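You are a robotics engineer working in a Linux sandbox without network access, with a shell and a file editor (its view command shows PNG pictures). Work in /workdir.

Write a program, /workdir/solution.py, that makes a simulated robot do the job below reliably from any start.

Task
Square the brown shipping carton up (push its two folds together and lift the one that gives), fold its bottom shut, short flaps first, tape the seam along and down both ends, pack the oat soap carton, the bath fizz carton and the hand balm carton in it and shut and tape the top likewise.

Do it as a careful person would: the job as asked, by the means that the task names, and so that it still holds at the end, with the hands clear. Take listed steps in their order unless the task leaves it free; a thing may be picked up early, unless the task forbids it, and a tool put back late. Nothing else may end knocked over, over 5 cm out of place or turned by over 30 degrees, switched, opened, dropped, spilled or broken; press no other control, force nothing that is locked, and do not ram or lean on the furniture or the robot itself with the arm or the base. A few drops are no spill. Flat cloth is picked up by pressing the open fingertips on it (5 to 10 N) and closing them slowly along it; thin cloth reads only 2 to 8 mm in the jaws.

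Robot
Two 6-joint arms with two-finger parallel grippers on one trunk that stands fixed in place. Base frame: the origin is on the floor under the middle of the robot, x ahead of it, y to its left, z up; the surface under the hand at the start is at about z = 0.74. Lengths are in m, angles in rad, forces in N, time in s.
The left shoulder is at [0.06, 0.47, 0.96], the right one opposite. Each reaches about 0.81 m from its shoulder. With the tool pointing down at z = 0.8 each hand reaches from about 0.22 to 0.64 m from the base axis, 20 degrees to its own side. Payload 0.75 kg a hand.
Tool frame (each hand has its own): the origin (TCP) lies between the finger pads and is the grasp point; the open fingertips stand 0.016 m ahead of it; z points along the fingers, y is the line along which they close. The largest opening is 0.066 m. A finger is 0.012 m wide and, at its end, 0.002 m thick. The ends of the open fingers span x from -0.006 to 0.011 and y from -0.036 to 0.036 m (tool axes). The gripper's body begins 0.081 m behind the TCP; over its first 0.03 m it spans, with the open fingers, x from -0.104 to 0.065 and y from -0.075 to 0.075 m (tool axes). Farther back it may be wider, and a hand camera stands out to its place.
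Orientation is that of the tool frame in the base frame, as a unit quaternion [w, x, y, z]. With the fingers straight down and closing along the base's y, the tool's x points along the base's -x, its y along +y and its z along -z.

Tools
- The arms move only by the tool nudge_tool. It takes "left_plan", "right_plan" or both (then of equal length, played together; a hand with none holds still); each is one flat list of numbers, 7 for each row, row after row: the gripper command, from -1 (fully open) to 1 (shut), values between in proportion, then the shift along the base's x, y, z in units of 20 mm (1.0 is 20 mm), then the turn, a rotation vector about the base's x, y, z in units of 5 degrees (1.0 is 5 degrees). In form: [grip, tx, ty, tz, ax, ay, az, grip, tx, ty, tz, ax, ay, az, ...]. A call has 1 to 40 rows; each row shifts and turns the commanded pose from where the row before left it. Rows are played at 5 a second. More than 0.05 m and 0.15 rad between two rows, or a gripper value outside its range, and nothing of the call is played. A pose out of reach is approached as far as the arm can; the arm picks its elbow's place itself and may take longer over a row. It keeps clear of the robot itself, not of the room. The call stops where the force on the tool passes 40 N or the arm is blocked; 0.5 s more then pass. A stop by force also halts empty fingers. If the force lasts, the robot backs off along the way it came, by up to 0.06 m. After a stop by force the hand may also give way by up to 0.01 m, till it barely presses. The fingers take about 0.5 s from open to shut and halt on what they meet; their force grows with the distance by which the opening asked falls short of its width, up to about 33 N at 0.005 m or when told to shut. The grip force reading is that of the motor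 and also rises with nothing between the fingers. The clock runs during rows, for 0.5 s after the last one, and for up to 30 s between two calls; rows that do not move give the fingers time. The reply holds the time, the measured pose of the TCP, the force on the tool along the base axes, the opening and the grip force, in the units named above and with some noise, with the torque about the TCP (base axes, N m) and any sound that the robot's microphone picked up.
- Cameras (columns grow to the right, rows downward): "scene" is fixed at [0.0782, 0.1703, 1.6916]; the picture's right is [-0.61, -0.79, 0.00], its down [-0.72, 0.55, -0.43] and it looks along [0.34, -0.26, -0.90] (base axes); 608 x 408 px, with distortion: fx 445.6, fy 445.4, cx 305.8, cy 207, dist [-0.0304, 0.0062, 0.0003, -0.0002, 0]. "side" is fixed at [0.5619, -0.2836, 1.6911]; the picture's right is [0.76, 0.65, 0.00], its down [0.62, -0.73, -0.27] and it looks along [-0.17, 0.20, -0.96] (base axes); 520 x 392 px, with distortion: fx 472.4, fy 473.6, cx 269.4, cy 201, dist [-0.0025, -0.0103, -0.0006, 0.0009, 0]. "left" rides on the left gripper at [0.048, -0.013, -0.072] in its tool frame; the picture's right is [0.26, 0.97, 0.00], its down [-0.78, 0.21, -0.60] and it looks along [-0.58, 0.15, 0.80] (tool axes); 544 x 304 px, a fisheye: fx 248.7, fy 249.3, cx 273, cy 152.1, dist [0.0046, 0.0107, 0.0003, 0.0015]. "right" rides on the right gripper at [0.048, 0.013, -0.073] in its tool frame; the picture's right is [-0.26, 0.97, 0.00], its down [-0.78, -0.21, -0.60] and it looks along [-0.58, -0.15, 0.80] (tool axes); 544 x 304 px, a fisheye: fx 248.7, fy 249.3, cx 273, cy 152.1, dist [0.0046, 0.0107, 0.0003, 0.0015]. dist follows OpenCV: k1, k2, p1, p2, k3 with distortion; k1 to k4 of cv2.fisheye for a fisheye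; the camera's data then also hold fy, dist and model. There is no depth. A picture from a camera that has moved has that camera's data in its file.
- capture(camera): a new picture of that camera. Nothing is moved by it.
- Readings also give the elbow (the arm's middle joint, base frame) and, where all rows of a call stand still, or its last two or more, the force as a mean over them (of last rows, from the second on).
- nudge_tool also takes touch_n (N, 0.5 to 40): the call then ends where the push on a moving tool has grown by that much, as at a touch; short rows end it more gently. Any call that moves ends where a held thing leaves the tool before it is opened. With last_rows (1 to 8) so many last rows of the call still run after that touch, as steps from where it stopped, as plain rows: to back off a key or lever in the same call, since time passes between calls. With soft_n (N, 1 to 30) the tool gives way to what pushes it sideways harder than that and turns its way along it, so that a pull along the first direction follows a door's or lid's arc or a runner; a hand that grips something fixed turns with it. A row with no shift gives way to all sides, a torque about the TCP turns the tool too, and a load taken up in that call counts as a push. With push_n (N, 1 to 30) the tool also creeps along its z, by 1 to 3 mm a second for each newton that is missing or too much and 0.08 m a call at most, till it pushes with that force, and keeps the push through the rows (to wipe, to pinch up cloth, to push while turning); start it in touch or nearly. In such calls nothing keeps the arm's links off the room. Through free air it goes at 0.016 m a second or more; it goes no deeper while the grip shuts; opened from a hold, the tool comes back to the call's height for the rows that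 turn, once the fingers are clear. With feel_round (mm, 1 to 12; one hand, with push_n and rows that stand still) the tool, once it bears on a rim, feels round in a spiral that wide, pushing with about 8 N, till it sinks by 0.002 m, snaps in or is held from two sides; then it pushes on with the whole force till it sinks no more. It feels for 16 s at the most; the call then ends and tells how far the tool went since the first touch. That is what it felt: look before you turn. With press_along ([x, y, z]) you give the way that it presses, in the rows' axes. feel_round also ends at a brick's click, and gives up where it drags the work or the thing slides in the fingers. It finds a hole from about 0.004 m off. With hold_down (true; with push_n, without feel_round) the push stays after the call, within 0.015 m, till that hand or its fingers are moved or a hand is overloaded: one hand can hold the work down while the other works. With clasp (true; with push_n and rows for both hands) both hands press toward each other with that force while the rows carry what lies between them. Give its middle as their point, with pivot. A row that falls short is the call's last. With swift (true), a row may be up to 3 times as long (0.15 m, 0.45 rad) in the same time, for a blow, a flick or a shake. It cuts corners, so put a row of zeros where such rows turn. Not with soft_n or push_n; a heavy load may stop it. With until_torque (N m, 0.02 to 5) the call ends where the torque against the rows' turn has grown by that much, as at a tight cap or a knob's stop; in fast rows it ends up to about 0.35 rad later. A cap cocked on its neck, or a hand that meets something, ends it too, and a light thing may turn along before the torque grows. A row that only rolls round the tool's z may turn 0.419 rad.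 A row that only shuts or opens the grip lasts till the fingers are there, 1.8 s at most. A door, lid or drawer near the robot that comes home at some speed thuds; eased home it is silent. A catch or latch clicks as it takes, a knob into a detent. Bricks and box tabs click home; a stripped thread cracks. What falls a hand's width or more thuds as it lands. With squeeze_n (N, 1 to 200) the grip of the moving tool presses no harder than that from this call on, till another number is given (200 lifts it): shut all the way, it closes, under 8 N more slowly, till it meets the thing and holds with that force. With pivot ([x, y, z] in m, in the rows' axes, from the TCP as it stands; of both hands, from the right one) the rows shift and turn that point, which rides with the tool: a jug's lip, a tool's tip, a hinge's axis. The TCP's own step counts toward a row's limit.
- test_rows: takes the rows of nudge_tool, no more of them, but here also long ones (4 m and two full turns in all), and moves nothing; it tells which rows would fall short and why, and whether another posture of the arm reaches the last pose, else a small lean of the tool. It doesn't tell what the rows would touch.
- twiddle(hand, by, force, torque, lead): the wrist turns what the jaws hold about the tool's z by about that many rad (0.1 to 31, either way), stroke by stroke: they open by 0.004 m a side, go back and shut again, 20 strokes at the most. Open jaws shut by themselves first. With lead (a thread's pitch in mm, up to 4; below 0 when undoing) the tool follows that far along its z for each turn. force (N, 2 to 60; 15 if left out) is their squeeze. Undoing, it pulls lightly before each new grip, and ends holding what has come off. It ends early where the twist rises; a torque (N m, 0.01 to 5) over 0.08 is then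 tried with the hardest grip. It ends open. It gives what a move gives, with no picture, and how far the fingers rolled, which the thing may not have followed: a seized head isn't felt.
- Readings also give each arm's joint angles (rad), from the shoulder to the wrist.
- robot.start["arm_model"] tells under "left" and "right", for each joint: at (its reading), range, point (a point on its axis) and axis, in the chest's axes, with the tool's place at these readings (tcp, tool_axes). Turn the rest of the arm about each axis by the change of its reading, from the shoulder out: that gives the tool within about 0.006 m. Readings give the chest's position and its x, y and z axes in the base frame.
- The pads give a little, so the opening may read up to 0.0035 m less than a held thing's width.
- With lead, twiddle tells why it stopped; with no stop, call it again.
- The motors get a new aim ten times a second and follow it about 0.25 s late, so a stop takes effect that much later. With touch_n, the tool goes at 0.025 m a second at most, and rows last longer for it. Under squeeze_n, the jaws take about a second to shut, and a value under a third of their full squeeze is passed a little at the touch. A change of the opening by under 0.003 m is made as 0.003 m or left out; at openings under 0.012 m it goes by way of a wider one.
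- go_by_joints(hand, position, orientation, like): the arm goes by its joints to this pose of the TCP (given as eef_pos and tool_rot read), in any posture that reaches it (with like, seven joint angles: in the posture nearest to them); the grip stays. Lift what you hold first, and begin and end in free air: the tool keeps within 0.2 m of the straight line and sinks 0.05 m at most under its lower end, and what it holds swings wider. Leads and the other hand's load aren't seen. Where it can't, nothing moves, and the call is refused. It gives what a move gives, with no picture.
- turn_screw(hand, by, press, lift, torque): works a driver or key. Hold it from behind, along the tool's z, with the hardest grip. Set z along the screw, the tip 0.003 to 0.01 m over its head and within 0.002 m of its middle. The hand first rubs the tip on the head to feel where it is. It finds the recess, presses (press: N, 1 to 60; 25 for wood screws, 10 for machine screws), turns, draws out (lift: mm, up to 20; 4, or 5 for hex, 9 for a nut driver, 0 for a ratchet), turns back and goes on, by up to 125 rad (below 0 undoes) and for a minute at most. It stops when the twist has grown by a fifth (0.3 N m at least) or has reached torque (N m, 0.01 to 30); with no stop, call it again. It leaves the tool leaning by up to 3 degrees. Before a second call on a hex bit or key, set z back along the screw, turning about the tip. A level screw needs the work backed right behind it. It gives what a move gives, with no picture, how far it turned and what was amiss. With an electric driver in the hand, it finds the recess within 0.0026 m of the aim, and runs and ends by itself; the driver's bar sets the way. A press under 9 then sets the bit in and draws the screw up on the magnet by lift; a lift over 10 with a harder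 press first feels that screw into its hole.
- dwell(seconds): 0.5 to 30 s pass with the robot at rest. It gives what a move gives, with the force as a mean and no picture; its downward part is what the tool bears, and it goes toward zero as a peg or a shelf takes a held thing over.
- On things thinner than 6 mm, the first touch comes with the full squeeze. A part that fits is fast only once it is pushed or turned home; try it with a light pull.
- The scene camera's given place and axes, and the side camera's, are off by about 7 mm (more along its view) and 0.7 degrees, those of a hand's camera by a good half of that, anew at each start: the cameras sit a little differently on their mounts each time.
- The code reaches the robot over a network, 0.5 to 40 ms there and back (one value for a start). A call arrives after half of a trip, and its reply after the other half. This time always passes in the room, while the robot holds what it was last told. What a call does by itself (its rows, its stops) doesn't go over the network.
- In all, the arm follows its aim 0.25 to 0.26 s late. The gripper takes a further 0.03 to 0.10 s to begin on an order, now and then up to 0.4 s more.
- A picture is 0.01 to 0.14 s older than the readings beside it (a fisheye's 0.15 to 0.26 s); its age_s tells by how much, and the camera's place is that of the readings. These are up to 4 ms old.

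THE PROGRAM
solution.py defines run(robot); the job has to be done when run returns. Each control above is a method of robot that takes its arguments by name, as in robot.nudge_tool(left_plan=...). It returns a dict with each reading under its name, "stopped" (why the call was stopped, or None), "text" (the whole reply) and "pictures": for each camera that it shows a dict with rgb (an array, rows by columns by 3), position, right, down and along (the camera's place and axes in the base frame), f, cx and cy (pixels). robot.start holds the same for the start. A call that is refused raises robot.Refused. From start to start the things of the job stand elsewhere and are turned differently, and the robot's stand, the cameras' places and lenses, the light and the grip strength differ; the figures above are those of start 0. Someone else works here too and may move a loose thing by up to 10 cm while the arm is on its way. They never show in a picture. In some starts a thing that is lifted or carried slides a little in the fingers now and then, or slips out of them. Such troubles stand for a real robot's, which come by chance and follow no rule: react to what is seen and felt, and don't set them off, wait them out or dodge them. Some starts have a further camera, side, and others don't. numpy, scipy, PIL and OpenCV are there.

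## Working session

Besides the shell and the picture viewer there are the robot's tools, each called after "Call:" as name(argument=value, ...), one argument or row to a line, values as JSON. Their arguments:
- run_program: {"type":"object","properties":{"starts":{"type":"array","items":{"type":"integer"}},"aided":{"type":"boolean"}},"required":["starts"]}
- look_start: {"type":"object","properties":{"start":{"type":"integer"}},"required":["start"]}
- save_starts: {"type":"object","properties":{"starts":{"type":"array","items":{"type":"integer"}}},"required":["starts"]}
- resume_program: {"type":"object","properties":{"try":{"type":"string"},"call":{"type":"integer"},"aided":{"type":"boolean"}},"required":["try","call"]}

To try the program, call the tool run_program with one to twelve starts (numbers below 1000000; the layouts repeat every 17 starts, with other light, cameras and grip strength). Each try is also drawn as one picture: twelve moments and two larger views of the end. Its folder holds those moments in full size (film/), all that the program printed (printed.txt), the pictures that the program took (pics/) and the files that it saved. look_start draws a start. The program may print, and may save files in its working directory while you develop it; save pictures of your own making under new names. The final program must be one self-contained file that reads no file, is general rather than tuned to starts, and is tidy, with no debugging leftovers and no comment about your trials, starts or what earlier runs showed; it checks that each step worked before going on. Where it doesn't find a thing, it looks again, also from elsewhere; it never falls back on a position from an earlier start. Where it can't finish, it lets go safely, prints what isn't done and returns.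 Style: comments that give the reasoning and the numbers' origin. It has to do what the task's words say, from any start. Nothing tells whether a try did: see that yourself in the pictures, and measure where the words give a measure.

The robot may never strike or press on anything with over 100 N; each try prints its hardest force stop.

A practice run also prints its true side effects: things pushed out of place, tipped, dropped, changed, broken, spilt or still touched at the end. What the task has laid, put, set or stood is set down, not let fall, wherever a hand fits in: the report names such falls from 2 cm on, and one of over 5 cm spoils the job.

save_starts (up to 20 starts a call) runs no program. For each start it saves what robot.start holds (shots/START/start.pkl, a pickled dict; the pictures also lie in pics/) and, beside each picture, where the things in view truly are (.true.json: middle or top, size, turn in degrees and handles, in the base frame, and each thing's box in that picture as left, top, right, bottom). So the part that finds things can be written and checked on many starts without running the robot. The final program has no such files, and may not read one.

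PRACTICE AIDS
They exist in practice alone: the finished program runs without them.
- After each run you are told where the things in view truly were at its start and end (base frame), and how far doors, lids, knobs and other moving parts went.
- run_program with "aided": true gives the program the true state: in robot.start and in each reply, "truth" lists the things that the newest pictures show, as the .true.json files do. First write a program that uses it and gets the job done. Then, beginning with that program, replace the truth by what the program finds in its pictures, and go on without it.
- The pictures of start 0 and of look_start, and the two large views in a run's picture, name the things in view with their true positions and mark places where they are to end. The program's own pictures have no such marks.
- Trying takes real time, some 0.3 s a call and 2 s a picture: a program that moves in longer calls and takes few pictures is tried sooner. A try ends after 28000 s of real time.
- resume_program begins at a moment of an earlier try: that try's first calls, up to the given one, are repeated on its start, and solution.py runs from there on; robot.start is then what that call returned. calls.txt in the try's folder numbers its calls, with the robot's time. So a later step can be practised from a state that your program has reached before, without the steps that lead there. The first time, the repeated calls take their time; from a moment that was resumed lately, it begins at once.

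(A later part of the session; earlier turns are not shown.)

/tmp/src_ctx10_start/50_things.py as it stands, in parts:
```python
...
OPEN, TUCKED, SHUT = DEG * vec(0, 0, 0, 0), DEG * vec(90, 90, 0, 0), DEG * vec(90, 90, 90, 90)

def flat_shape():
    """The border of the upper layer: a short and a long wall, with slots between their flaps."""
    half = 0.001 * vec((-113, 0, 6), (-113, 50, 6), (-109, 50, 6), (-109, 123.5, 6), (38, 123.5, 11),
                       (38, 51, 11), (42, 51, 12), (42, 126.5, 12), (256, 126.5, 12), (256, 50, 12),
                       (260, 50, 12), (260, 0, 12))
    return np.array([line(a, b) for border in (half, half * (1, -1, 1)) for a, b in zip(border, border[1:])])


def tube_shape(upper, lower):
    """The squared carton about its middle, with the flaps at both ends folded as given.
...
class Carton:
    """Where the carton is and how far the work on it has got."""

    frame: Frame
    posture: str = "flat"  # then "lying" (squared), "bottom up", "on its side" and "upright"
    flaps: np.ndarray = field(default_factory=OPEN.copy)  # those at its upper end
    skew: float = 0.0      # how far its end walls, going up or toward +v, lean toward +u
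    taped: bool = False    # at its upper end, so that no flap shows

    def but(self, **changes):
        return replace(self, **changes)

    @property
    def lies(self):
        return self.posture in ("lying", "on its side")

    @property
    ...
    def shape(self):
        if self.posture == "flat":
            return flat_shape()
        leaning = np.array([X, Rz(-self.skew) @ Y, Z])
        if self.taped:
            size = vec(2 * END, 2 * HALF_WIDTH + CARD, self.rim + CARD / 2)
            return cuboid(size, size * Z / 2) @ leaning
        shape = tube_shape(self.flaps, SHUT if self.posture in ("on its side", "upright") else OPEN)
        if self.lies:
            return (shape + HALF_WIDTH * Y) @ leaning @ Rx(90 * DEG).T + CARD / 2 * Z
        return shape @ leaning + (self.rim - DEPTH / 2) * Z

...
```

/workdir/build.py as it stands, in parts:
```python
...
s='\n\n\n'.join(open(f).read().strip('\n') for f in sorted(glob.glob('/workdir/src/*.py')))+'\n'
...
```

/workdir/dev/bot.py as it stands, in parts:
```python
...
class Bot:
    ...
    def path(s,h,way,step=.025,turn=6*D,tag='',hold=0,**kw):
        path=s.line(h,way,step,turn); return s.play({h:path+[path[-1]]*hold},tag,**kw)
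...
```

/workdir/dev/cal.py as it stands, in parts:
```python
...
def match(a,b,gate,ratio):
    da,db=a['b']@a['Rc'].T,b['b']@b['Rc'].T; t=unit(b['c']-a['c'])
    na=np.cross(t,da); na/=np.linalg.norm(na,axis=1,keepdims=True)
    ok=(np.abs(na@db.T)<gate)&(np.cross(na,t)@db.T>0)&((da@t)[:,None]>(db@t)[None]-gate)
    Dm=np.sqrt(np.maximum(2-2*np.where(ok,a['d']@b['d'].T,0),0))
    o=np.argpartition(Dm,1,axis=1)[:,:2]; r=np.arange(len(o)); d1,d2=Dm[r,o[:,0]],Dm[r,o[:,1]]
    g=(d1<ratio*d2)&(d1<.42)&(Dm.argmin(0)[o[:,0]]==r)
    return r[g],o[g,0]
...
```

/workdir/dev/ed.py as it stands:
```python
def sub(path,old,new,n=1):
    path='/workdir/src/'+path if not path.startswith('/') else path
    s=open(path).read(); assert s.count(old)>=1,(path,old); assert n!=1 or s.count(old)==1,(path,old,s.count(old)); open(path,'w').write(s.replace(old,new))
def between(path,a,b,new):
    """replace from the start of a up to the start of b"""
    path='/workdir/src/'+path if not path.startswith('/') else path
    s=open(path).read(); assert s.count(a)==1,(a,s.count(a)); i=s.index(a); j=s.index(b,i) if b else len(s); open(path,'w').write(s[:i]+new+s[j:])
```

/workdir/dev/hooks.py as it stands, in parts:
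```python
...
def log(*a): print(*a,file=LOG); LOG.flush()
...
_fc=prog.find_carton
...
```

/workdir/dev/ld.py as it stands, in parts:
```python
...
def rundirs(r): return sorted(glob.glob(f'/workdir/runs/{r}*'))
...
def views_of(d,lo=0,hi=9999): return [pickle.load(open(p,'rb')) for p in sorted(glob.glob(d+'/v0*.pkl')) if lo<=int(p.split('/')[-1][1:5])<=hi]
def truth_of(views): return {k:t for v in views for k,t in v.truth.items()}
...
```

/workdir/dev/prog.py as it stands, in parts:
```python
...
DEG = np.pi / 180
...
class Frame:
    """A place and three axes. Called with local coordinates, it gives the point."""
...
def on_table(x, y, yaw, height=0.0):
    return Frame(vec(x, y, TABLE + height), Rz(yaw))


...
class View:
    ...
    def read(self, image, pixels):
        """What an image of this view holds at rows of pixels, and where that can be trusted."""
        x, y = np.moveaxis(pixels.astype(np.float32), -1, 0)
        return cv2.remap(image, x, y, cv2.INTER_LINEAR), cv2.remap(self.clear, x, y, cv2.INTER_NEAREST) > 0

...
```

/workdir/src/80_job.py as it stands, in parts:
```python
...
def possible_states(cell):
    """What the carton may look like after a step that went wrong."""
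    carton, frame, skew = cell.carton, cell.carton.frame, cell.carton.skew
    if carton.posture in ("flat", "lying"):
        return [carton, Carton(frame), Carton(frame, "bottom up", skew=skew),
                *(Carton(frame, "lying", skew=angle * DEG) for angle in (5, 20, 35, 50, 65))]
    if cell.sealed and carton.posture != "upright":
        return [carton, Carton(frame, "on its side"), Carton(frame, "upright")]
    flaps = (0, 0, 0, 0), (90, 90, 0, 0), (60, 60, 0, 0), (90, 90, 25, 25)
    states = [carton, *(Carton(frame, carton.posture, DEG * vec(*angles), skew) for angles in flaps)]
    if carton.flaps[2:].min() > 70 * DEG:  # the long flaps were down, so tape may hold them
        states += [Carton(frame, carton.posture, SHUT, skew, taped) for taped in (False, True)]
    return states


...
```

```bash
cd /workdir && cat src/64_flaps.py; for s in 3 16; do W=190 ./st 067_start$s | awk '/STEP standing/{f=1} /STEP closing/{f=0} f' | grep "carry:142[16]\|find \|PRINT\|peek" | cut -c1-190 | tail -14; done
```

```text
# ======================================================================================
# Folding the flaps. Aims are given in the frame of the carton's mouth, at the hinges' height.
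# Opposite flaps are pushed at the same time, so that the light carton stays where it is.
# ======================================================================================

def on_flap(hinge, out, angle, radius, off, force):
    """A point `off` a flap's outer face and a force square onto it, at an angle in degrees."""
    along = np.cos(angle * DEG) * Z - np.sin(angle * DEG) * out
    normal = np.cos(angle * DEG) * out + np.sin(angle * DEG) * Z
    return hinge + radius * along + off * normal, -force * normal


def at_short_flap(arm, angle, off=0.003, force=0.0, gap=None, radius=0.05):
    """The inner finger on the flap. The outer one passes down just outside the end wall."""
    gap = gap or np.interp(angle, (100, 130), (WIDEST, 0.054))
    out, R = arm.side * X, slanted(90 + 90 * arm.side, 22, 90 * arm.side)
    point, push = on_flap(HALF_LENGTH * out - UNDER * Z, out, angle, radius, off, force)
    return Aim(point + gap / 2 * R[:, 1] * np.sign(R[:, 1] @ out), R, gap, push)


def tucking(cell):
    return [Way(arm, [at_short_flap(arm, 0, 0.03, radius=0.11), *(at_short_flap(arm, angle, 0.015) for angle in (0, 60, 130)),
                      at_short_flap(arm, 90, 0.06)], spins=EITHER_WAY) for arm in cell.arms]


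def at_long_flap(arm, angle, off=0.006, force=0.0, radius=0.055):
    """The left hand, shut, has the far flap. The right one's open fingers keep the carton straight."""
    out = -arm.side * Y
    point, push = on_flap(HALF_WIDTH * out, out, angle, radius, off, force)
    return Aim(point, slanted(90, 28, 180), WIDEST, push) if arm.side > 0 else Aim(point, slanted(-55, 35), 0, push)


# The left hand astride the seam, holding both flaps for the tape to begin; then waiting
# aside; then pinning the carton beside the tape.
ASTRIDE = Aim(vec(-0.04, 0, CARD / 2), slanted(-35, 35), WIDEST)
ASIDE = Aim(vec(-0.01, 0.12, 0.06), slanted(-70, 48), WIDEST)
PINNING = ASIDE.but(tip=vec(0, 0.047, CARD / 2))


def folding(cell):
    after = {cell.left: [ASTRIDE, ASTRIDE.shifted(0.04 * Z), ASIDE, PINNING], cell.right: []}
    return [Way(arm, [at_long_flap(arm, 0, 0.035, radius=0.1), *(at_long_flap(arm, angle, 0.015) for angle in (0, 45, 90)),
                      *after[arm]]) for arm in cell.arms]


def at_the_mouth(cell, ways):
    """The same ways in the carton's own frame."""
    return [replace(way, aims=[aim.shifted(cell.carton.rim * Z) for aim in way.aims]) for way in ways]


def closing_needs(cell):
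    return Needs(at_the_mouth(cell, [taping(cell), *folding(cell), *tucking(cell)]),
                 cell.carton.frame.local(cell.carton.outline()), on_table(0.36, -0.13, -32 * DEG))


def stand_at_the_mouth(cell, ways):
    stance = stand_by(cell, *at_the_mouth(cell, ways))
    stance.site = cell.carton.mouth
    return stance


def tuck(cell):
    """Fold the short flaps in so far that they spring back to level, where they let the long ones pass.

    They come back by 60 to 70 degrees. So from 130 degrees on, each hand pinches its flap against
    the end wall: first to a gap that means 160 degrees, and if that proves too little, closer.
    """
    for closest in 0.022, 0.016, 0.011:
        stance = stand_at_the_mouth(cell, tucking(cell))
        stance.move({arm: at_short_flap(arm, 0, 0.016) for arm in cell.arms}, rest=2)
        cell.trim(*cell.arms)
        for angles in (0, 10, 20, 30, 45), (60, 75, 90), (100, 110, 120, 130):
            stance.move({arm: [at_short_flap(arm, angle, force=min(4, angle / 5)) for angle in angles] for arm in cell.arms},
                        step=0.005, rest=2)
            cell.trim(*cell.arms, tries=1, within=0.004)
        for angle, gap in zip((140, 148, 155, 160), np.geomspace(0.046, closest, 4)):
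            stance.move({arm: at_short_flap(arm, angle, gap=gap) for arm in cell.arms}, step=0.004, rest=3, squeeze_n=12)
        stance.move({arm: at_short_flap(arm, 130) for arm in cell.arms}, step=0.006, rest=2)
        stance.move({way.arm: [at_short_flap(way.arm, 90, 0.02), way.aims[-1], way.aims[0]] for way in tucking(cell)}, step=0.01)
        locate(cell, cell.carton.but(flaps=TUCKED))
        if cell.carton.flaps[:2].min() > 83 * DEG:
            return
    raise Trouble("the short flaps do not stay down")


def fold(cell):
    """Fold the long flaps down. They spring back, so the left hand stays on them."""
    left, right = cell.arms
    stance = stand_at_the_mouth(cell, folding(cell))
    stance.move({arm: at_long_flap(arm, 0, 0.014) for arm in cell.arms}, rest=2)
    cell.trim(left, right)
    for angles in (0, 8, 16), (23, 30), (40, 50), (60, 70), (80, 90):
        stance.move({arm: [at_long_flap(arm, angle, force=np.clip((angle - rest) / 3, 0, 6)) for angle in angles]
                     for arm, rest in zip((right, left), cell.carton.flaps[2:] / DEG)}, step=0.005, rest=2)
        cell.trim(left, right, tries=1, within=0.003)
    for arm in cell.arms:
        arm.bias = np.zeros(6)
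    # The right hand shuts to make room, and pins the carton while the left one slides astride.
    stance.move({right: at_long_flap(right, 90, CARD / 2, 4, 0.047).but(gap=0), left: at_long_flap(left, 90, force=5)}, step=0.004, rest=2)
    stance.move({right: at_long_flap(right, 90, CARD / 2, 12, 0.047).but(gap=0)})
    lightly = ASTRIDE.but(push=-4 * Z).shifted(0.004 * Z)
    stance.move({left: [lightly.but(gap=0).shifted(vec(0.01, 0.02, 0)), lightly.but(gap=0.04), lightly]}, step=0.004, turn=3 * DEG, rest=2)
    cell.trim(left, within=0.006, only=stance.site.R @ Y)
    left.bias = np.zeros(6)
    stance.move({left: ASTRIDE.but(push=-14 * Z)}, rest=2)
    cell.bear(left, Z)
    stance.move({right: [at_long_flap(right, 90, 0.02, 0, 0.04).but(gap=0),
                         at_long_flap(right, 90, 0.1, radius=-0.02).shifted(0.06 * X)]}, step=0.012)
    cell.note_carton(cell.carton.but(flaps=SHUT))
    locate(cell, cell.carton)
    if cell.carton.flaps[2:].min() < 80 * DEG:
        raise Trouble("a long flap is not down")
   find bottom up n4 (0.12,) found 0.26 at [449 -132] -93.2 off [-11 42] 6.6 truth [-0 -26] 7.8 h-1.7 skew 8.2 flaps [0 0 0 0] 0.5s
   find lying n4 (0.12,) found 0.83 at [399 -123] -100.9 off [-12 -9] -1.2 truth [-0 0] 0.1 h0.8 skew 8.8 flaps [0 0 0 0] 0.4s
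   find lying n4 (0.12,) found 0.83 at [399 -123] -100.9 off [-12 -9] -1.2 truth [-0 0] 0.1 h0.8 skew 8.8 flaps [0 0 0 0] 0.3s
   find lying n4 (0.12,) found 0.29 at [405 -124] -100.2 off [-12 -3] -0.5 truth [-0 6] 0.8 h0.7 skew 30.4 flaps [0 0 0 0] 0.4s
   find lying n4 (0.12,) found 0.24 at [388 -219] -100.6 off [84 -4] -0.9 truth [96 7] 0.4 h2.1 skew 46.3 flaps [0 0 0 0] 0.5s
   find lying n4 (0.12,) found 0.21 at [438 -132] -100.6 off [-10 31] -0.9 truth [2 40] 0.4 h-2.5 skew 69.6 flaps [0 0 0 0] 0.4s
#252 ca peek:47 t314   C[0.399, -0.123, 0.742] y-101 t0 bB0 bT0 bW100 fT0 lB0 lT0 lW80 rB-0 rT-0 rW80 bath[0.524, 0.18, 0.768] y93 t0 hand[0.444, 0.17, 0.765] y93 t0 oat [0.607, 0.169, 0.764
#266 nu carry:1421 t361 l[0.387 -0.016 0.829] e[-3 0 -8][1 1 -0] F[3 4 -3] w0 | r[0.344 -0.241 0.834] e[-2 -1 -3][-0 0 -0] F[-1 -6 -4] w0 
#268 nu carry:1421 t365 l[0.386 -0.017 0.907] e[-3 -0 2][0 0 -0] F[3 6 -3] w0 | r[0.345 -0.241 0.902] e[-2 -1 -3][-1 0 -0] F[0 -6 -3] w0 
#270 nu carry:1421 t368 l[0.388 -0.017 0.940] e[-1 0 6][0 -0 -0] F[0 10 0] w0 | r[0.347 -0.241 0.934] e[1 -1 0][-0 1 -0] F[-0 -8 -4] w0 
#273 nu carry:1421 t373 l[0.389 -0.017 0.932] e[-1 -0 -2][0 -0 -0] F[-1 10 1] w0 | r[0.346 -0.241 0.935] e[-1 -1 1][-0 1 -0] F[1 -7 -2] w0 
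#274 nu carry:1426 t375 l[0.391 -0.015 0.901] e[1 1 2][-0 -1 0] F[-0 10 2] w0 | r[0.345 -0.239 0.900] e[-1 1 2][0 -0 1] F[-4 -10 6] w0 
   find bottom up n2 (0.06,) found 0.80 at [370 -128] -100.3 off [-1 2] 0.7 truth [14 -1] -0.3 h-0.4 skew 10.7 flaps [0 0 0 0] 0.2s
#286 ca peek:47 t390   C[0.298, -0.101, 0.866] y-100 t90 bB0 bW100 fB0 fT0 lB0 lT0 lW80 rB-0 rT-0 rW80 bath[0.524, 0.18, 0.768] y93 t0 hand[0.444, 0.17, 0.765] y93 t0 oat [0.607, 0.169, 0.76
   find bottom up n4 (0.12,) found 0.19 at [375 -215] -99.8 off [7 13] -3.1 truth [15 -49] -1.8 h1.5 skew 9.0 flaps [0 0 0 0] 0.5s
   find lying n4 (0.12,) found 0.70 at [350 -193] -98.2 off [-12 -14] -1.5 truth [-3 1] -0.2 h0.2 skew 8.6 flaps [0 0 0 0] 0.4s
   find lying n4 (0.12,) found 0.70 at [350 -193] -98.2 off [-12 -14] -1.5 truth [-3 1] -0.2 h0.2 skew 8.7 flaps [0 0 0 0] 0.3s
   find lying n4 (0.12,) found 0.57 at [354 -164] -98.3 off [-41 -14] -1.6 truth [-32 1] -0.3 h7.7 skew 19.9 flaps [0 0 0 0] 0.4s
   find lying n4 (0.12,) found 0.21 at [455 -96] -96.2 off [-120 79] 0.5 truth [-114 91] 1.8 h3.6 skew 46.1 flaps [0 0 0 0] 0.4s
   find lying n4 (0.12,) found 0.28 at [443 -94] -97.7 off [-121 66] -1.0 truth [-114 78] 0.3 h1.6 skew 79.9 flaps [0 0 0 0] 0.4s
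#232 ca peek:47 t294   C[0.349, -0.196, 0.742] y-98 t0 bB0 bT0 bW99 fB0 fT0 lB0 lT0 lW81 rB0 rT-0 rW81 bath[0.444, 0.112, 0.768] y82 t0 hand[0.364, 0.119, 0.765] y82 t0 oat [0.523, 0.086, 0.
#250 nu carry:1421 t322 l[0.332 -0.086 0.830] e[-6 2 -7][0 0 -0] F[3 3 -4] w0 | r[0.304 -0.311 0.840] e[-2 2 3][0 -0 0] F[-1 -5 -2] w0 
#252 nu carry:1421 t326 l[0.334 -0.088 0.905] e[-4 -0 0][0 0 -1] F[2 5 -3] w0 | r[0.303 -0.312 0.907] e[-3 1 2][0 0 -0] F[0 -6 -2] w0 
#253 nu carry:1421 t329 l[0.331 -0.088 0.938] e[-7 -0 4][-0 0 -1] F[0 7 -1] w0 | r[0.305 -0.313 0.936] e[-2 -0 2][0 0 0] F[1 -6 -2] w0 
#256 nu carry:1421 t334 l[0.332 -0.089 0.936] e[-6 -1 2][0 -0 -1] F[-1 7 0] w0 | r[0.305 -0.314 0.936] e[-1 -1 2][0 -0 -0] F[-0 -7 -3] w0 
#257 nu carry:1426 t336 l[0.334 -0.088 0.901] e[-4 -1 3][-0 -0 -0] F[-0 9 1] w0 | r[0.304 -0.313 0.901] e[-3 0 3][1 0 0] F[-4 -6 4] w0 
   find bottom up n2 (0.06,) found 0.60 at [317 -196] -95.5 off [-3 -6] 2.4 truth [10 1] 0.5 h3.4 skew 12.8 flaps [0 0 0 0] 0.5s
#269 ca peek:47 t351   C[0.24, -0.178, 0.866] y-96 t90 bB0 bW102 fB0 fT0 lB-0 lT0 lW78 rB0 rT-0 rW78 bath[0.444, 0.112, 0.768] y82 t0 hand[0.364, 0.119, 0.765] y82 t0 oat [0.523, 0.086, 0.76
```

```bash
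cd /workdir && for s in 3 16; do W=190 ./st 067_start$s | awk '/STEP standing/{f=1} /Trouble while standing/{exit} f' | cut -c1-190 | tail -19; done; for s in 1 3 4 5 6 7 9 10 11 12 14 16; do echo -n "$s: "; grep "peek" runs/067_start$s/log.txt | grep -o "t[0-9]* bB[-0-9]* .*bW[0-9]*" | grep -o "bW[0-9]*" | tr '\n' ' '; echo; done
```

```text
#179 nu carry:1426 t227 l[0.425 -0.044 0.829] e[6 1 4][-0 -1 0] F[2 9 4] w0 | r[0.387 -0.270 0.824] e[2 -1 -1][0 -0 0] F[-3 -7 3] w0 
#180 nu carry:1427 t229 l[0.424 -0.004 0.893] e[-1 1 -12][1 1 0] F[-0 -2 -2] w0 | r[0.381 -0.309 0.904] e[2 0 -1][0 -0 -0] F[1 1 -1] w0 
   find lying n2 (0.06,) found 0.74 at [405 -138] -99.7 off [-1 -0] -1.0 truth [0 -0] 0.3 h-0.1 skew 11.2 flaps [0 0 0 0] 0.6s
   confirm lying found 0.86 off [-2.0 1.2] -0.0 truth [-2 1] 0.3
#201 nu carry:1416 t253 l[0.395 -0.022 0.823] e[-1 -1 1][0 -0 -0] F[-4 2 2] w0 | r[0.352 -0.273 0.819] e[-0 1 -3][-0 0 0] F[-1 -0 2] w0 
#202 nu carry:1417 t254 l[0.396 -0.023 0.822] e[0 -2 1][-0 -0 0] F[-0 -1 1] w0 | r[0.352 -0.274 0.821] e[0 1 -1][0 -0 0] F[0 -0 1] w0 
#203 nu carry:1417 t255 l[0.395 -0.017 0.819] e[-1 3 -3][0 0 -0] F[1 -1 0] w0 
#204 nu carry:1418 t257 l[0.393 -0.035 0.822] e[0 1 3][-1 0 0] F[0 8 2] w0 | r[0.354 -0.260 0.820] e[-0 -0 1][0 -0 -0] F[-2 -7 2] w0 
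#205 nu carry:1421 t259 l[0.387 -0.036 0.831] e[-6 -0 -6][0 1 -0] F[4 2 -2] w0 | r[0.352 -0.259 0.835] e[-2 1 -2][0 1 0] F[-1 -7 -4] w0 
#206 nu carry:1423 t260 l[0.383 -0.039 0.838] e[-10 -3 1][0 1 -1] F[3 0 -1] w0 
#207 nu carry:1421 t263 l[0.374 -0.046 0.907] e[-19 -10 2][0 1 -2] F[0 -0 -1] w0 | r[0.348 -0.254 0.905] e[-6 6 -0][0 0 1] F[0 -0 -3] w0 
#208 nu carry:1421 t265 l[0.373 -0.046 0.942] e[-20 -10 8][-0 -0 -2] F[-2 2 1] w0 | r[0.348 -0.253 0.934] e[-7 7 0][0 0 2] F[2 -1 -2] w0 
#209 nu carry:1423 t266 l[0.373 -0.046 0.934] e[-20 -11 0][-0 -0 -2] F[-2 1 0] w0 
#210 nu carry:1421 t269 l[0.374 -0.047 0.936] e[-19 -12 2][-1 -0 -2] F[-1 0 1] w0 | r[0.347 -0.253 0.935] e[-7 7 1][-0 0 2] F[0 0 -2] w0 
#211 nu carry:1426 t271 l[0.374 -0.047 0.902] e[-19 -11 3][-0 -0 -2] F[-3 2 0] w0 | r[0.348 -0.252 0.900] e[-7 8 1][1 0 2] F[-1 0 2] w0 
#212 nu carry:1427 t274 l[0.401 0.017 0.990] e[-1 3 -8][1 1 -0] F[1 -3 -1] w0 | r[0.348 -0.310 0.999] e[2 -1 1][0 -0 -0] F[-1 1 -2] w0 
   find bottom up n2 (0.06,) found 0.20 at [406 -202] -101.6 off [48 41] -1.9 truth [76 -55] -0.6 h-1.0 skew 15.7 flaps [0 0 0 0] 0.2s
   find bottom up n4 (0.12,) found 0.16 at [494 -157] -60.0 off [-11 121] 39.7 truth [15 23] 41.0 h0.1 skew 13.5 flaps [0 0 0 0] 0.5s
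   find bottom up n6 (0.2,) found 0.21 at [567 -354] -77.4 off [171 225] 22.3 truth [195 132] 23.6 h-5.2 skew 7.4 flaps [0 0 0 0] 0.7s
#160 nu carry:1421 t205 l[0.373 -0.114 0.839] e[-1 -0 6][-0 -0 0] F[-2 8 0] w0 | r[0.343 -0.338 0.833] e[-1 1 0][0 -0 0] F[1 -6 -3] w0 
#161 nu carry:1426 t207 l[0.376 -0.114 0.831] e[3 -1 6][-1 -1 0] F[0 7 4] w0 | r[0.343 -0.340 0.826] e[-1 -1 1][0 -0 0] F[0 -5 1] w0 
#162 nu carry:1427 t210 l[0.378 -0.071 0.894] e[0 3 -11][1 0 0] F[2 -3 -1] w0 | r[0.340 -0.381 0.906] e[1 -2 1][0 -0 0] F[1 1 -0] w0 
   find lying n2 (0.06,) found 0.61 at [362 -208] -96.8 off [-1 1] 0.5 truth [-3 3] 1.2 h2.3 skew 12.6 flaps [0 0 0 0] 0.2s
   confirm lying found 0.71 off [-1.7 1.1] 0.2 truth [-4 4] 1.3
#183 nu carry:1416 t235 l[0.346 -0.094 0.821] e[-0 -2 -0][0 -0 -0] F[-2 2 1] w0 | r[0.316 -0.347 0.821] e[-0 1 -1][-0 0 -0] F[-1 -1 3] w0 
#184 nu carry:1417 t236 l[0.344 -0.090 0.815] e[-3 2 -6][1 0 0] F[2 -1 -2] w0 
#185 nu carry:1417 t237 l[0.347 -0.093 0.821] e[1 -0 -0][0 0 -0] F[-0 -0 -1] w0 
#186 nu carry:1418 t239 l[0.339 -0.116 0.832] e[-6 -9 13][-1 -1 -1] F[-0 6 2] w0 | r[0.322 -0.339 0.821] e[4 -6 2][0 1 -1] F[-2 -14 12] w0 
#187 nu carry:1421 t241 l[0.338 -0.112 0.840] e[-6 -5 3][-1 -0 -1] F[2 2 -0] w0 | r[0.316 -0.331 0.835] e[-2 2 -2][-0 0 0] F[0 -5 -4] w0 
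#188 nu carry:1421 t243 l[0.328 -0.117 0.907] e[-17 -10 2][-1 0 -2] F[-0 -1 -2] w0 | r[0.314 -0.327 0.903] e[-4 6 -2][-0 -0 1] F[1 -0 -3] w0 
#189 nu carry:1421 t246 l[0.328 -0.119 0.945] e[-16 -12 11][-1 -0 -2] F[-2 2 1] w0 | r[0.313 -0.327 0.933] e[-5 6 -1][-0 0 1] F[1 -0 -2] w0 
#190 nu carry:1423 t247 l[0.328 -0.119 0.935] e[-16 -12 1][-2 -1 -2] F[-1 0 2] w0 
#191 nu carry:1421 t250 l[0.328 -0.119 0.933] e[-17 -12 -1][-1 -1 -2] F[-2 2 2] w0 | r[0.313 -0.326 0.933] e[-5 7 -1][-0 -0 2] F[1 -1 -2] w0 
#192 nu carry:1426 t252 l[0.328 -0.119 0.910] e[-16 -11 11][-1 -1 -2] F[-1 1 1] w0 | r[0.312 -0.325 0.898] e[-6 8 -1][-0 0 2] F[-2 -0 3] w0 
#193 nu carry:1427 t255 l[0.353 -0.058 0.999] e[3 -1 1][-0 0 0] F[3 -3 -2] w0 | r[0.312 -0.382 0.998] e[-0 1 -1][-0 0 0] F[-0 0 -2] w0 
   find bottom up n2 (0.06,) found 0.18 at [293 -185] -103.7 off [-31 -42] -7.1 truth [-4 -134] -5.7 h1.4 skew 20.1 flaps [0 0 0 0] 0.2s
   find bottom up n4 (0.12,) found 0.14 at [452 -118] -80.4 off [-116 108] 16.2 truth [-92 14] 17.6 h-2.7 skew 16.1 flaps [0 0 0 0] 0.4s
   find bottom up n6 (0.2,) found 0.17 at [127 -285] -104.2 off [88 -195] -7.5 truth [119 -284] -6.2 h0.5 skew 10.6 flaps [0 0 0 0] 0.7s
1: bW178 bW178 bW178 bW178 bW178 bW178 bW178 bW178 bW178 bW178 
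3: bW90 bW100 bW100 bW100 bW90 bW93 bW93 bW93 bW93 bW93 bW93 bW93 bW93 bW93 bW93 bW93 bW93 bW93 bW93 bW92 bW92 bW92 
4: bW178 bW90 bW94 bW90 bW90 bW90 bW90 bW90 bW90 bW90 bW90 bW90 bW90 bW90 bW90 bW90 bW90 bW90 bW90 bW90 bW90 
5: bW178 bW90 bW92 bW92 bW92 bW92 bW92 bW92 bW92 bW92 bW92 bW92 bW92 bW92 bW92 bW92 
6: bW90 bW91 bW90 bW90 bW90 bW90 bW90 bW90 bW90 bW90 bW90 bW90 bW90 bW90 
7: bW178 bW90 bW92 bW92 bW92 bW92 bW92 bW92 bW92 bW92 bW92 bW92 bW92 bW92 bW92 bW92 bW92 bW92 
9: bW178 bW90 bW101 bW92 bW92 bW92 bW92 bW92 bW92 bW92 bW92 bW92 bW92 bW92 bW92 bW92 bW92 bW92 bW92 
10: bW178 bW90 bW90 bW92 bW92 bW92 bW92 bW92 bW92 bW92 bW92 bW92 bW92 bW92 bW92 bW92 bW92 
11: bW178 bW178 bW178 bW90 bW97 bW90 bW90 bW90 bW90 bW90 bW90 bW90 bW90 bW90 
12: bW178 bW90 bW92 bW92 bW92 bW92 bW92 bW92 bW92 bW92 bW92 bW92 bW92 bW92 bW92 bW92 bW92 bW92 bW92 bW92 
14: bW178 bW90 bW92 bW92 bW92 bW92 bW92 bW92 bW92 bW92 bW92 bW92 bW92 bW92 bW92 bW92 bW92 bW92 bW92 
16: bW90 bW99 bW99 bW102 bW90 
```

```bash
cd /workdir && cat src/40_vision.py | sed -n 1,135p; sed -n '/^class View/,/^def /p' src/30_camera.py
```

```text
# ======================================================================================
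# Finding known shapes in pictures. A shape is an array of parallelograms, four corners
# each: their borders are the edges to look for, and they hide what lies behind them.
# ======================================================================================

def plate(corner, first, second):
    return corner + np.array([0 * first, first, first + second, second])


def line(start, end):
    return np.array([start, end, end, start], float)


def cuboid(size, middle=(0, 0, 0)):
    sides = np.diag(size)
    return np.array([plate(middle - sides.sum(0) / 2 + far * sides[k], sides[k - 1], sides[k - 2])
                     for k in range(3) for far in (0, 1)])


def ring(radius, middle):
    points = middle + radius * Rz(np.linspace(0, 2 * np.pi, 25)) @ X
    return np.array([line(a, b) for a, b in zip(points, points[1:])])


def edges_of(shape):
    return np.stack([shape, np.roll(shape, -1, 1)], 2).reshape(-1, 2, 3)


def stations(shape, spacing):
    """Evenly spaced spots on the shape's distinct edges: which edge, and how far along it."""
    edges = edges_of(shape)
    spans = length(edges[:, 1] - edges[:, 0])
    distinct = np.unique(edges.mean(1).round(4), axis=0, return_index=True)[1]
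    counts = [(k, max(1, int(spans[k] / spacing))) for k in distinct if spans[k] > 0.002]
    return (np.concatenate([np.full(n, k) for k, n in counts]),
            np.concatenate([0.06 + 0.88 * (np.arange(n) + 0.5) / n for _, n in counts]))


def points_on(shape, which, part):
    start, end = np.moveaxis(edges_of(shape)[which], 1, 0)
    return start + (end - start) * part[:, None], unit(end - start)


def hidden(eye, points, shape):
    """Which points lie more than 3 mm behind one of the shape's plates."""
    corner, first, second = shape[:, 0], shape[:, 1] - shape[:, 0], shape[:, 3] - shape[:, 0]
    normal, rays = np.cross(first, second), points - eye
    part = ((corner - eye) * normal).sum(1) / (rays @ normal.T + 1e-15)
    hit = eye + part[..., None] * rays[:, None] - corner
    behind = (part > 0) & ((1 - part) * length(rays)[:, None] > 0.003)
    for across in np.cross(second, normal), np.cross(normal, first):
        share = (hit * across).sum(2) / (length(normal) ** 2 + 1e-15)
        behind &= np.abs(share - 0.5) < 0.49
    return behind.any(1)


def edge_candidates(view, image, points, tangents, reach):
    """Look across each point's edge, `reach` pixels either way, for steps in the image.

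    Returns the unit normals in the picture, the steps' offsets and weights, and which points
    could be looked at.
    """
    pixels = view.pixels(points)
    along = view.pixels(points + 0.001 * tangents) - pixels
    normals = unit(along[:, ::-1] * (1, -1) + 1e-9)
    offsets = np.arange(-reach - 1.5, reach + 1.6, 0.5)
    across = pixels[:, None] + normals[:, None] * offsets[:, None]
    strips, valid = zip(*(view.read(image, across + k * normals[:, None, ::-1] * (1, -1)) for k in (-2, 0, 2)))
    strip, valid = np.atleast_3d(np.mean(strips, 0)), np.all(valid, 0)
    steps = length(strip[:, 4:] - strip[:, :-4]) * (valid[:, 4:] & valid[:, :-4])
    before, step, after = steps[:, :-2], steps[:, 1:-1], steps[:, 2:]
    peak = (step >= before) & (step > after) & (before > 0) & (after > 0)
    refined = offsets[3:-3] + 0.25 * peak * (before - after) / np.minimum(before - 2 * step + after, -1e-6)
    # Steps under 0.04 are grain; above 0.2 they all count much the same.
    weights = peak * np.clip((step - 0.04) / (step + 0.1), 0, 1)
    return normals, refined, weights, valid[:, len(offsets) // 2] & (length(along) > 0.15)


def fit(shape_at, guess, spread, images, reaches=(12, 8, 5, 3, 2.5), behind=()):
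    """Adjust the numbers of `shape_at(*numbers)` until its edges lie on those in the images.

    `spread` is how far off each guess may be, `images` maps views to what is searched in them,
    and `behind` holds further plates that block the sight. Returns the numbers, the share of
    the visible edges that was found, and the numbers' uncertainty.
    """
    numbers, spread = np.array(guess, float), np.array(spread, float)
    for reach in reaches:
        shape = shape_at(*numbers)
        spots = stations(shape, 0.007)
        points, tangents = points_on(shape, *spots)
        nudged = np.array([points_on(shape_at(*(numbers + 0.001 * step)), *spots)[0] for step in np.diag(spread)])
        rows = []
        for view, image in images.items():
            seen = ~hidden(view.eye.p, points, np.array([*shape, *behind])) & (view.eye.local(points)[:, 2] > 0.02)
            if seen.any():
                normals, offsets, weights, usable = edge_candidates(view, image, points[seen], tangents[seen], reach)
                J = ((view.pixels(nudged[:, seen]) - view.pixels(points[seen])) * normals).sum(2).T / 0.001
                if usable.any():
                    rows.append((J[usable], offsets[usable], weights[usable]))
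        if not rows:
            return numbers, 0.0, spread
        J, offsets, weights = map(np.vstack, zip(*rows))
        change = np.zeros(len(numbers))
        for blur in np.geomspace(0.6 * reach, max(0.8, 0.2 * reach), 6):
            likely = weights * np.exp(-0.5 * ((offsets - (J @ change)[:, None]) / blur) ** 2)
            weighted = J.T / (likely.sum(1) + 0.15) / (2 * blur) ** 2
            normal = weighted * likely.sum(1) @ J + np.eye(len(numbers))
            change = np.linalg.solve(normal, weighted @ (likely * offsets).sum(1) - (numbers - guess) / spread)
        numbers = numbers + change * spread
    found = (likely.max(1) > 0.15).sum() / (len(likely) + 10)
    return numbers, found, spread * np.sqrt(np.diag(np.linalg.inv(normal)))


def tones(views):
    return {view: view.tones for view in views}


def level_grid(middle, reach, height, cell):
    steps = np.arange(-round(reach / cell), round(reach / cell) + 1) * cell
    return np.stack(np.broadcast_arrays(middle[0] + steps[:, None], middle[1] + steps, height), -1)


def likely_places(shape, views, middle, reach, yaws, count=4):
    """The best (x, y, yaw) for a shape on the table, by trying all within `reach` of `middle`.

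    The pictures are laid onto the plane of each level edge. A step there counts for the shape
    if it runs the edge's way, and against it if it runs across, so that clutter cancels.
    """
    cell = 0.003
    points, tangents = points_on(shape, *stations(shape, 0.015))
    level = np.abs(tangents[:, 2]) < 0.1
    points, tangents = points[level], tangents[level]
    span = 2 * round(reach / cell) + 1
    margin = int(length(points[:, :2]).max() / cell) + 1
    heights, layers = (points[:, 2] / 0.008).round(), {}
class View:
    """A picture from a hand's camera, with the readings that tell where it was taken."""

    def __init__(self, rig, arm, rest=2):
        rig.move({arm: arm.aim}, rest=rest)  # the picture is up to 0.26 s older than the readings
        picture = rig.call("capture", camera=arm.name)["pictures"][arm.name]
        self.arm, self.rgb, self.dist = arm, picture["rgb"], picture["dist"]
        self.focal, self.centre = vec(picture["f"], picture["fy"]), vec(picture["cx"], picture["cy"])
        self.angles, self.residue, self.gap = arm.angles, arm.residue, arm.gap
        self.place()
        self.develop()

    def develop(self):
        """Colours as logarithms, which shadows only shift, and a mask without the robot."""
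        rgb = cv2.GaussianBlur(self.rgb.astype(np.float32), (0, 0), 0.8)
        red, green, blue = np.moveaxis(np.log(rgb + 12), -1, 0)
        # Wood, card and tape differ only in warmth; tint is whatever leads off that line.
        self.warmth = red - blue
        self.tint = red - green - 0.43 * self.warmth
        self.tones = np.dstack([(red + green + blue) / 3, 2.5 * self.warmth, 3 * self.tint])
        grey = (np.abs(self.tint) < 0.12) & (np.abs(self.warmth) < 0.2)
        dark = (rgb.max(-1) < np.where(grey, 105, 45)).astype(np.uint8)
        robot = cv2.morphologyEx(dark, cv2.MORPH_OPEN, np.ones((5, 5), np.uint8))
        self.clear = 1 - cv2.dilate(robot, np.ones((7, 7), np.uint8))

    def place(self):
        errors = self.arm.errors
        hand, mount = self.arm.links(self.angles + errors[:6])[0], MOUNT[self.arm.name]
        self.hand = Frame(hand.p + self.residue, hand.R)
        self.eye = self.hand @ Frame(mount.p + errors[6:9], turned(errors[9:12]) @ mount.R)

    def spread(self, angle):
        """The fisheye's distortion factor at an angle off its axis."""
        return 1 + sum(k * angle ** (2 * n + 2) for n, k in enumerate(self.dist))

    def pixels(self, points):
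        local = self.eye.local(points)
        out = length(local[..., :2]) + 1e-12
        angle = np.arctan2(out, local[..., 2])
        return local[..., :2] * (angle * self.spread(angle) / out)[..., None] * self.focal + self.centre

    def read(self, image, pixels):
        """What an image of this view holds at rows of pixels, and where that can be trusted."""
        x, y = np.moveaxis(pixels.astype(np.float32), -1, 0)
        return cv2.remap(image, x, y, cv2.INTER_LINEAR), cv2.remap(self.clear, x, y, cv2.INTER_NEAREST) > 0

    def bearings(self, pixels):
        """Unit rays in the camera's own axes."""
        flat = (pixels - self.centre) / self.focal
        angle = out = length(flat) + 1e-12
        for _ in range(6):
            angle = out / self.spread(angle)
        return np.concatenate([flat * (np.sin(angle) / out)[..., None], np.cos(angle)[..., None]], -1)


def looking(arm, eye, target, roll=0.0):
```

```bash
cd /workdir && python - <<'EOF'
import sys; sys.path.insert(0,'dev')
from ed import *
sub('50_things.py','''    posture: str = "flat"  # then "lying" (squared), "bottom up", "on its side" and "upright"
''','''    posture: str = "flat"  # then "lying" (squared), "bottom up" and "upright"; or one of FALLEN
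''')
sub('50_things.py','''        return self.posture in ("lying", "on its side")
''','''        return self.posture in ("lying", *FALLEN)
''')
sub('50_things.py','''        shape = tube_shape(self.flaps, SHUT if self.posture in ("on its side", "upright") else OPEN)
''','''        shape = tube_shape(SHUT if self.posture == "bottom near" else self.flaps,
                           SHUT if self.posture in ("bottom far", "upright") else OPEN)
''')
sub('50_things.py','''

def flat_shape():''','''FALLEN = "bottom near", "bottom far"  # on its side, with its taped bottom toward -v or +v


def flat_shape():''')
sub('80_job.py','''[carton, Carton(frame, "on its side"), Carton(frame, "upright")]''','''[Carton(frame, "bottom up", SHUT, taped=True), *(Carton(frame, posture) for posture in ("upright", *FALLEN))]''')
EOF
./build.py; cat > dev/post.py <<'EOF'
from ld import *
import re
def true_posture(T):
    z=T['C']['centre'][2]; return 'bottom near' if z<.75 else 'upright' if z<.81 else 'bottom up' if z<.88 else 'bottom far'
for d in [x for r in sys.argv[1:] for x in rundirs(r)]:
    L=open(d+'/log.txt').read().split('\n'); on=False; n=0; last=None
    for l in L:
        if l.startswith('STEP'): on='turning it over' in l
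        if l.startswith('#'): n=int(l.split()[0][1:])
        m=re.match(r'   find (upright) n([246])',l)
        if on and m:
            vs=views_of(d,0,n)[-int(m[2]):]; T=truth_of(vs)
            if 'C' not in T: continue
            tp=true_posture(T); c=np.array(T['C']['centre']); yaw=T['C']['yaw']*DEG
            F=on_table(*c[:2],yaw)@Frame({'upright':-.077,'bottom up':.077}.get(tp,0)*Y,np.eye(3))
            st=[Carton(F,'bottom up',SHUT,taped=True),Carton(F,'bottom up',SHUT)]+[Carton(F,p) for p in ('upright',*FALLEN)]
            print(d[-7:],n,m[2],f'{tp:12}',' '.join(f"{s.posture[-4:]}{'T'*s.taped}={prog._fc(vs,s,.12)[1]:.2f}" if 0 else f"{s.posture[-4:]}{'T'*s.taped}={_fc(vs,s,.12)[1]:.2f}" for s in st),flush=True)
EOF
sed -i 's/^from ld import \*/from ld import *\nfrom hooks import _fc/' dev/post.py; cd dev && timeout 560 python post.py 067_start6 067_start5 067_start7 067_start3 067_start4 067_start10 067_start14 067_start9
```

```text
_start6 389 2 bottom near  m upT=0.43 m up=0.34 ight=0.25 near=0.63  far=0.68
_start6 395 4 bottom near  m upT=0.49 m up=0.34 ight=0.22 near=0.62  far=0.67
_start6 401 6 bottom near  m upT=0.38 m up=0.32 ight=0.22 near=0.59  far=0.65
_start6 415 4 bottom near  m upT=0.36 m up=0.32 ight=0.23 near=0.59  far=0.67
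_start6 445 2 bottom near  m upT=0.39 m up=0.29 ight=0.32 near=0.74  far=0.70
_start6 451 4 bottom near  m upT=0.32 m up=0.20 ight=0.22 near=0.69  far=0.68
_start6 457 6 bottom near  m upT=0.32 m up=0.18 ight=0.20 near=0.68  far=0.61
_start6 472 4 bottom near  m upT=0.43 m up=0.36 ight=0.22 near=0.54  far=0.65
_start6 500 2 bottom near  m upT=0.40 m up=0.31 ight=0.31 near=0.74  far=0.72
_start6 507 4 bottom near  m upT=0.31 m up=0.23 ight=0.28 near=0.69  far=0.63
_start6 513 6 bottom near  m upT=0.35 m up=0.33 ight=0.22 near=0.69  far=0.60
_start6 527 4 bottom near  m upT=0.43 m up=0.31 ight=0.23 near=0.57  far=0.55
_start6 533 6 bottom near  m upT=0.31 m up=0.32 ight=0.18 near=0.55  far=0.58
_start6 561 2 bottom near  m upT=0.24 m up=0.29 ight=0.28 near=0.70  far=0.74
_start6 567 4 bottom near  m upT=0.22 m up=0.23 ight=0.27 near=0.66  far=0.65
_start6 573 6 bottom near  m upT=0.28 m up=0.27 ight=0.24 near=0.69  far=0.69
_start6 587 4 bottom near  m upT=0.34 m up=0.30 ight=0.15 near=0.65  far=0.61
_start6 639 2 bottom up    m upT=0.58 m up=0.59 ight=0.58 near=0.40  far=0.00
_start5 743 2 bottom near  m upT=0.48 m up=0.39 ight=0.32 near=0.65  far=0.31
_start5 750 4 bottom near  m upT=0.25 m up=0.22 ight=0.34 near=0.63  far=0.67
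_start5 756 6 bottom near  m upT=0.50 m up=0.43 ight=0.34 near=0.64  far=0.68
_start5 770 4 bottom near  m upT=0.48 m up=0.34 ight=0.29 near=0.61  far=0.70
_start5 822 2 bottom near  m upT=0.39 m up=0.30 ight=0.31 near=0.68  far=0.67
_start5 828 4 bottom near  m upT=0.31 m up=0.27 ight=0.21 near=0.68  far=0.65
_start5 834 6 bottom near  m upT=0.35 m up=0.33 ight=0.21 near=0.67  far=0.66
_start5 848 4 bottom near  m upT=0.38 m up=0.32 ight=0.22 near=0.73  far=0.65
_start5 877 2 upright      m upT=0.72 m up=0.52 ight=0.76 near=0.55  far=0.00
_start7 419 2 upright      m upT=0.67 m up=0.62 ight=0.78 near=0.48  far=0.39
_start3 777 4 bottom up    m upT=0.76 m up=0.47 ight=0.33 near=0.44  far=0.29
_start3 876 2 upright      m upT=0.73 m up=0.71 ight=0.76 near=0.45  far=0.48
_start4 859 2 upright      m upT=0.70 m up=0.67 ight=0.73 near=0.40  far=0.35
start10 397 2 upright      m upT=0.70 m up=0.60 ight=0.73 near=0.29  far=0.38
start14 504 2 upright      m upT=0.69 m up=0.61 ight=0.75 near=0.33  far=0.00
_start9 671 2 upright      m upT=0.50 m up=0.41 ight=0.69 near=0.32  far=0.43
```

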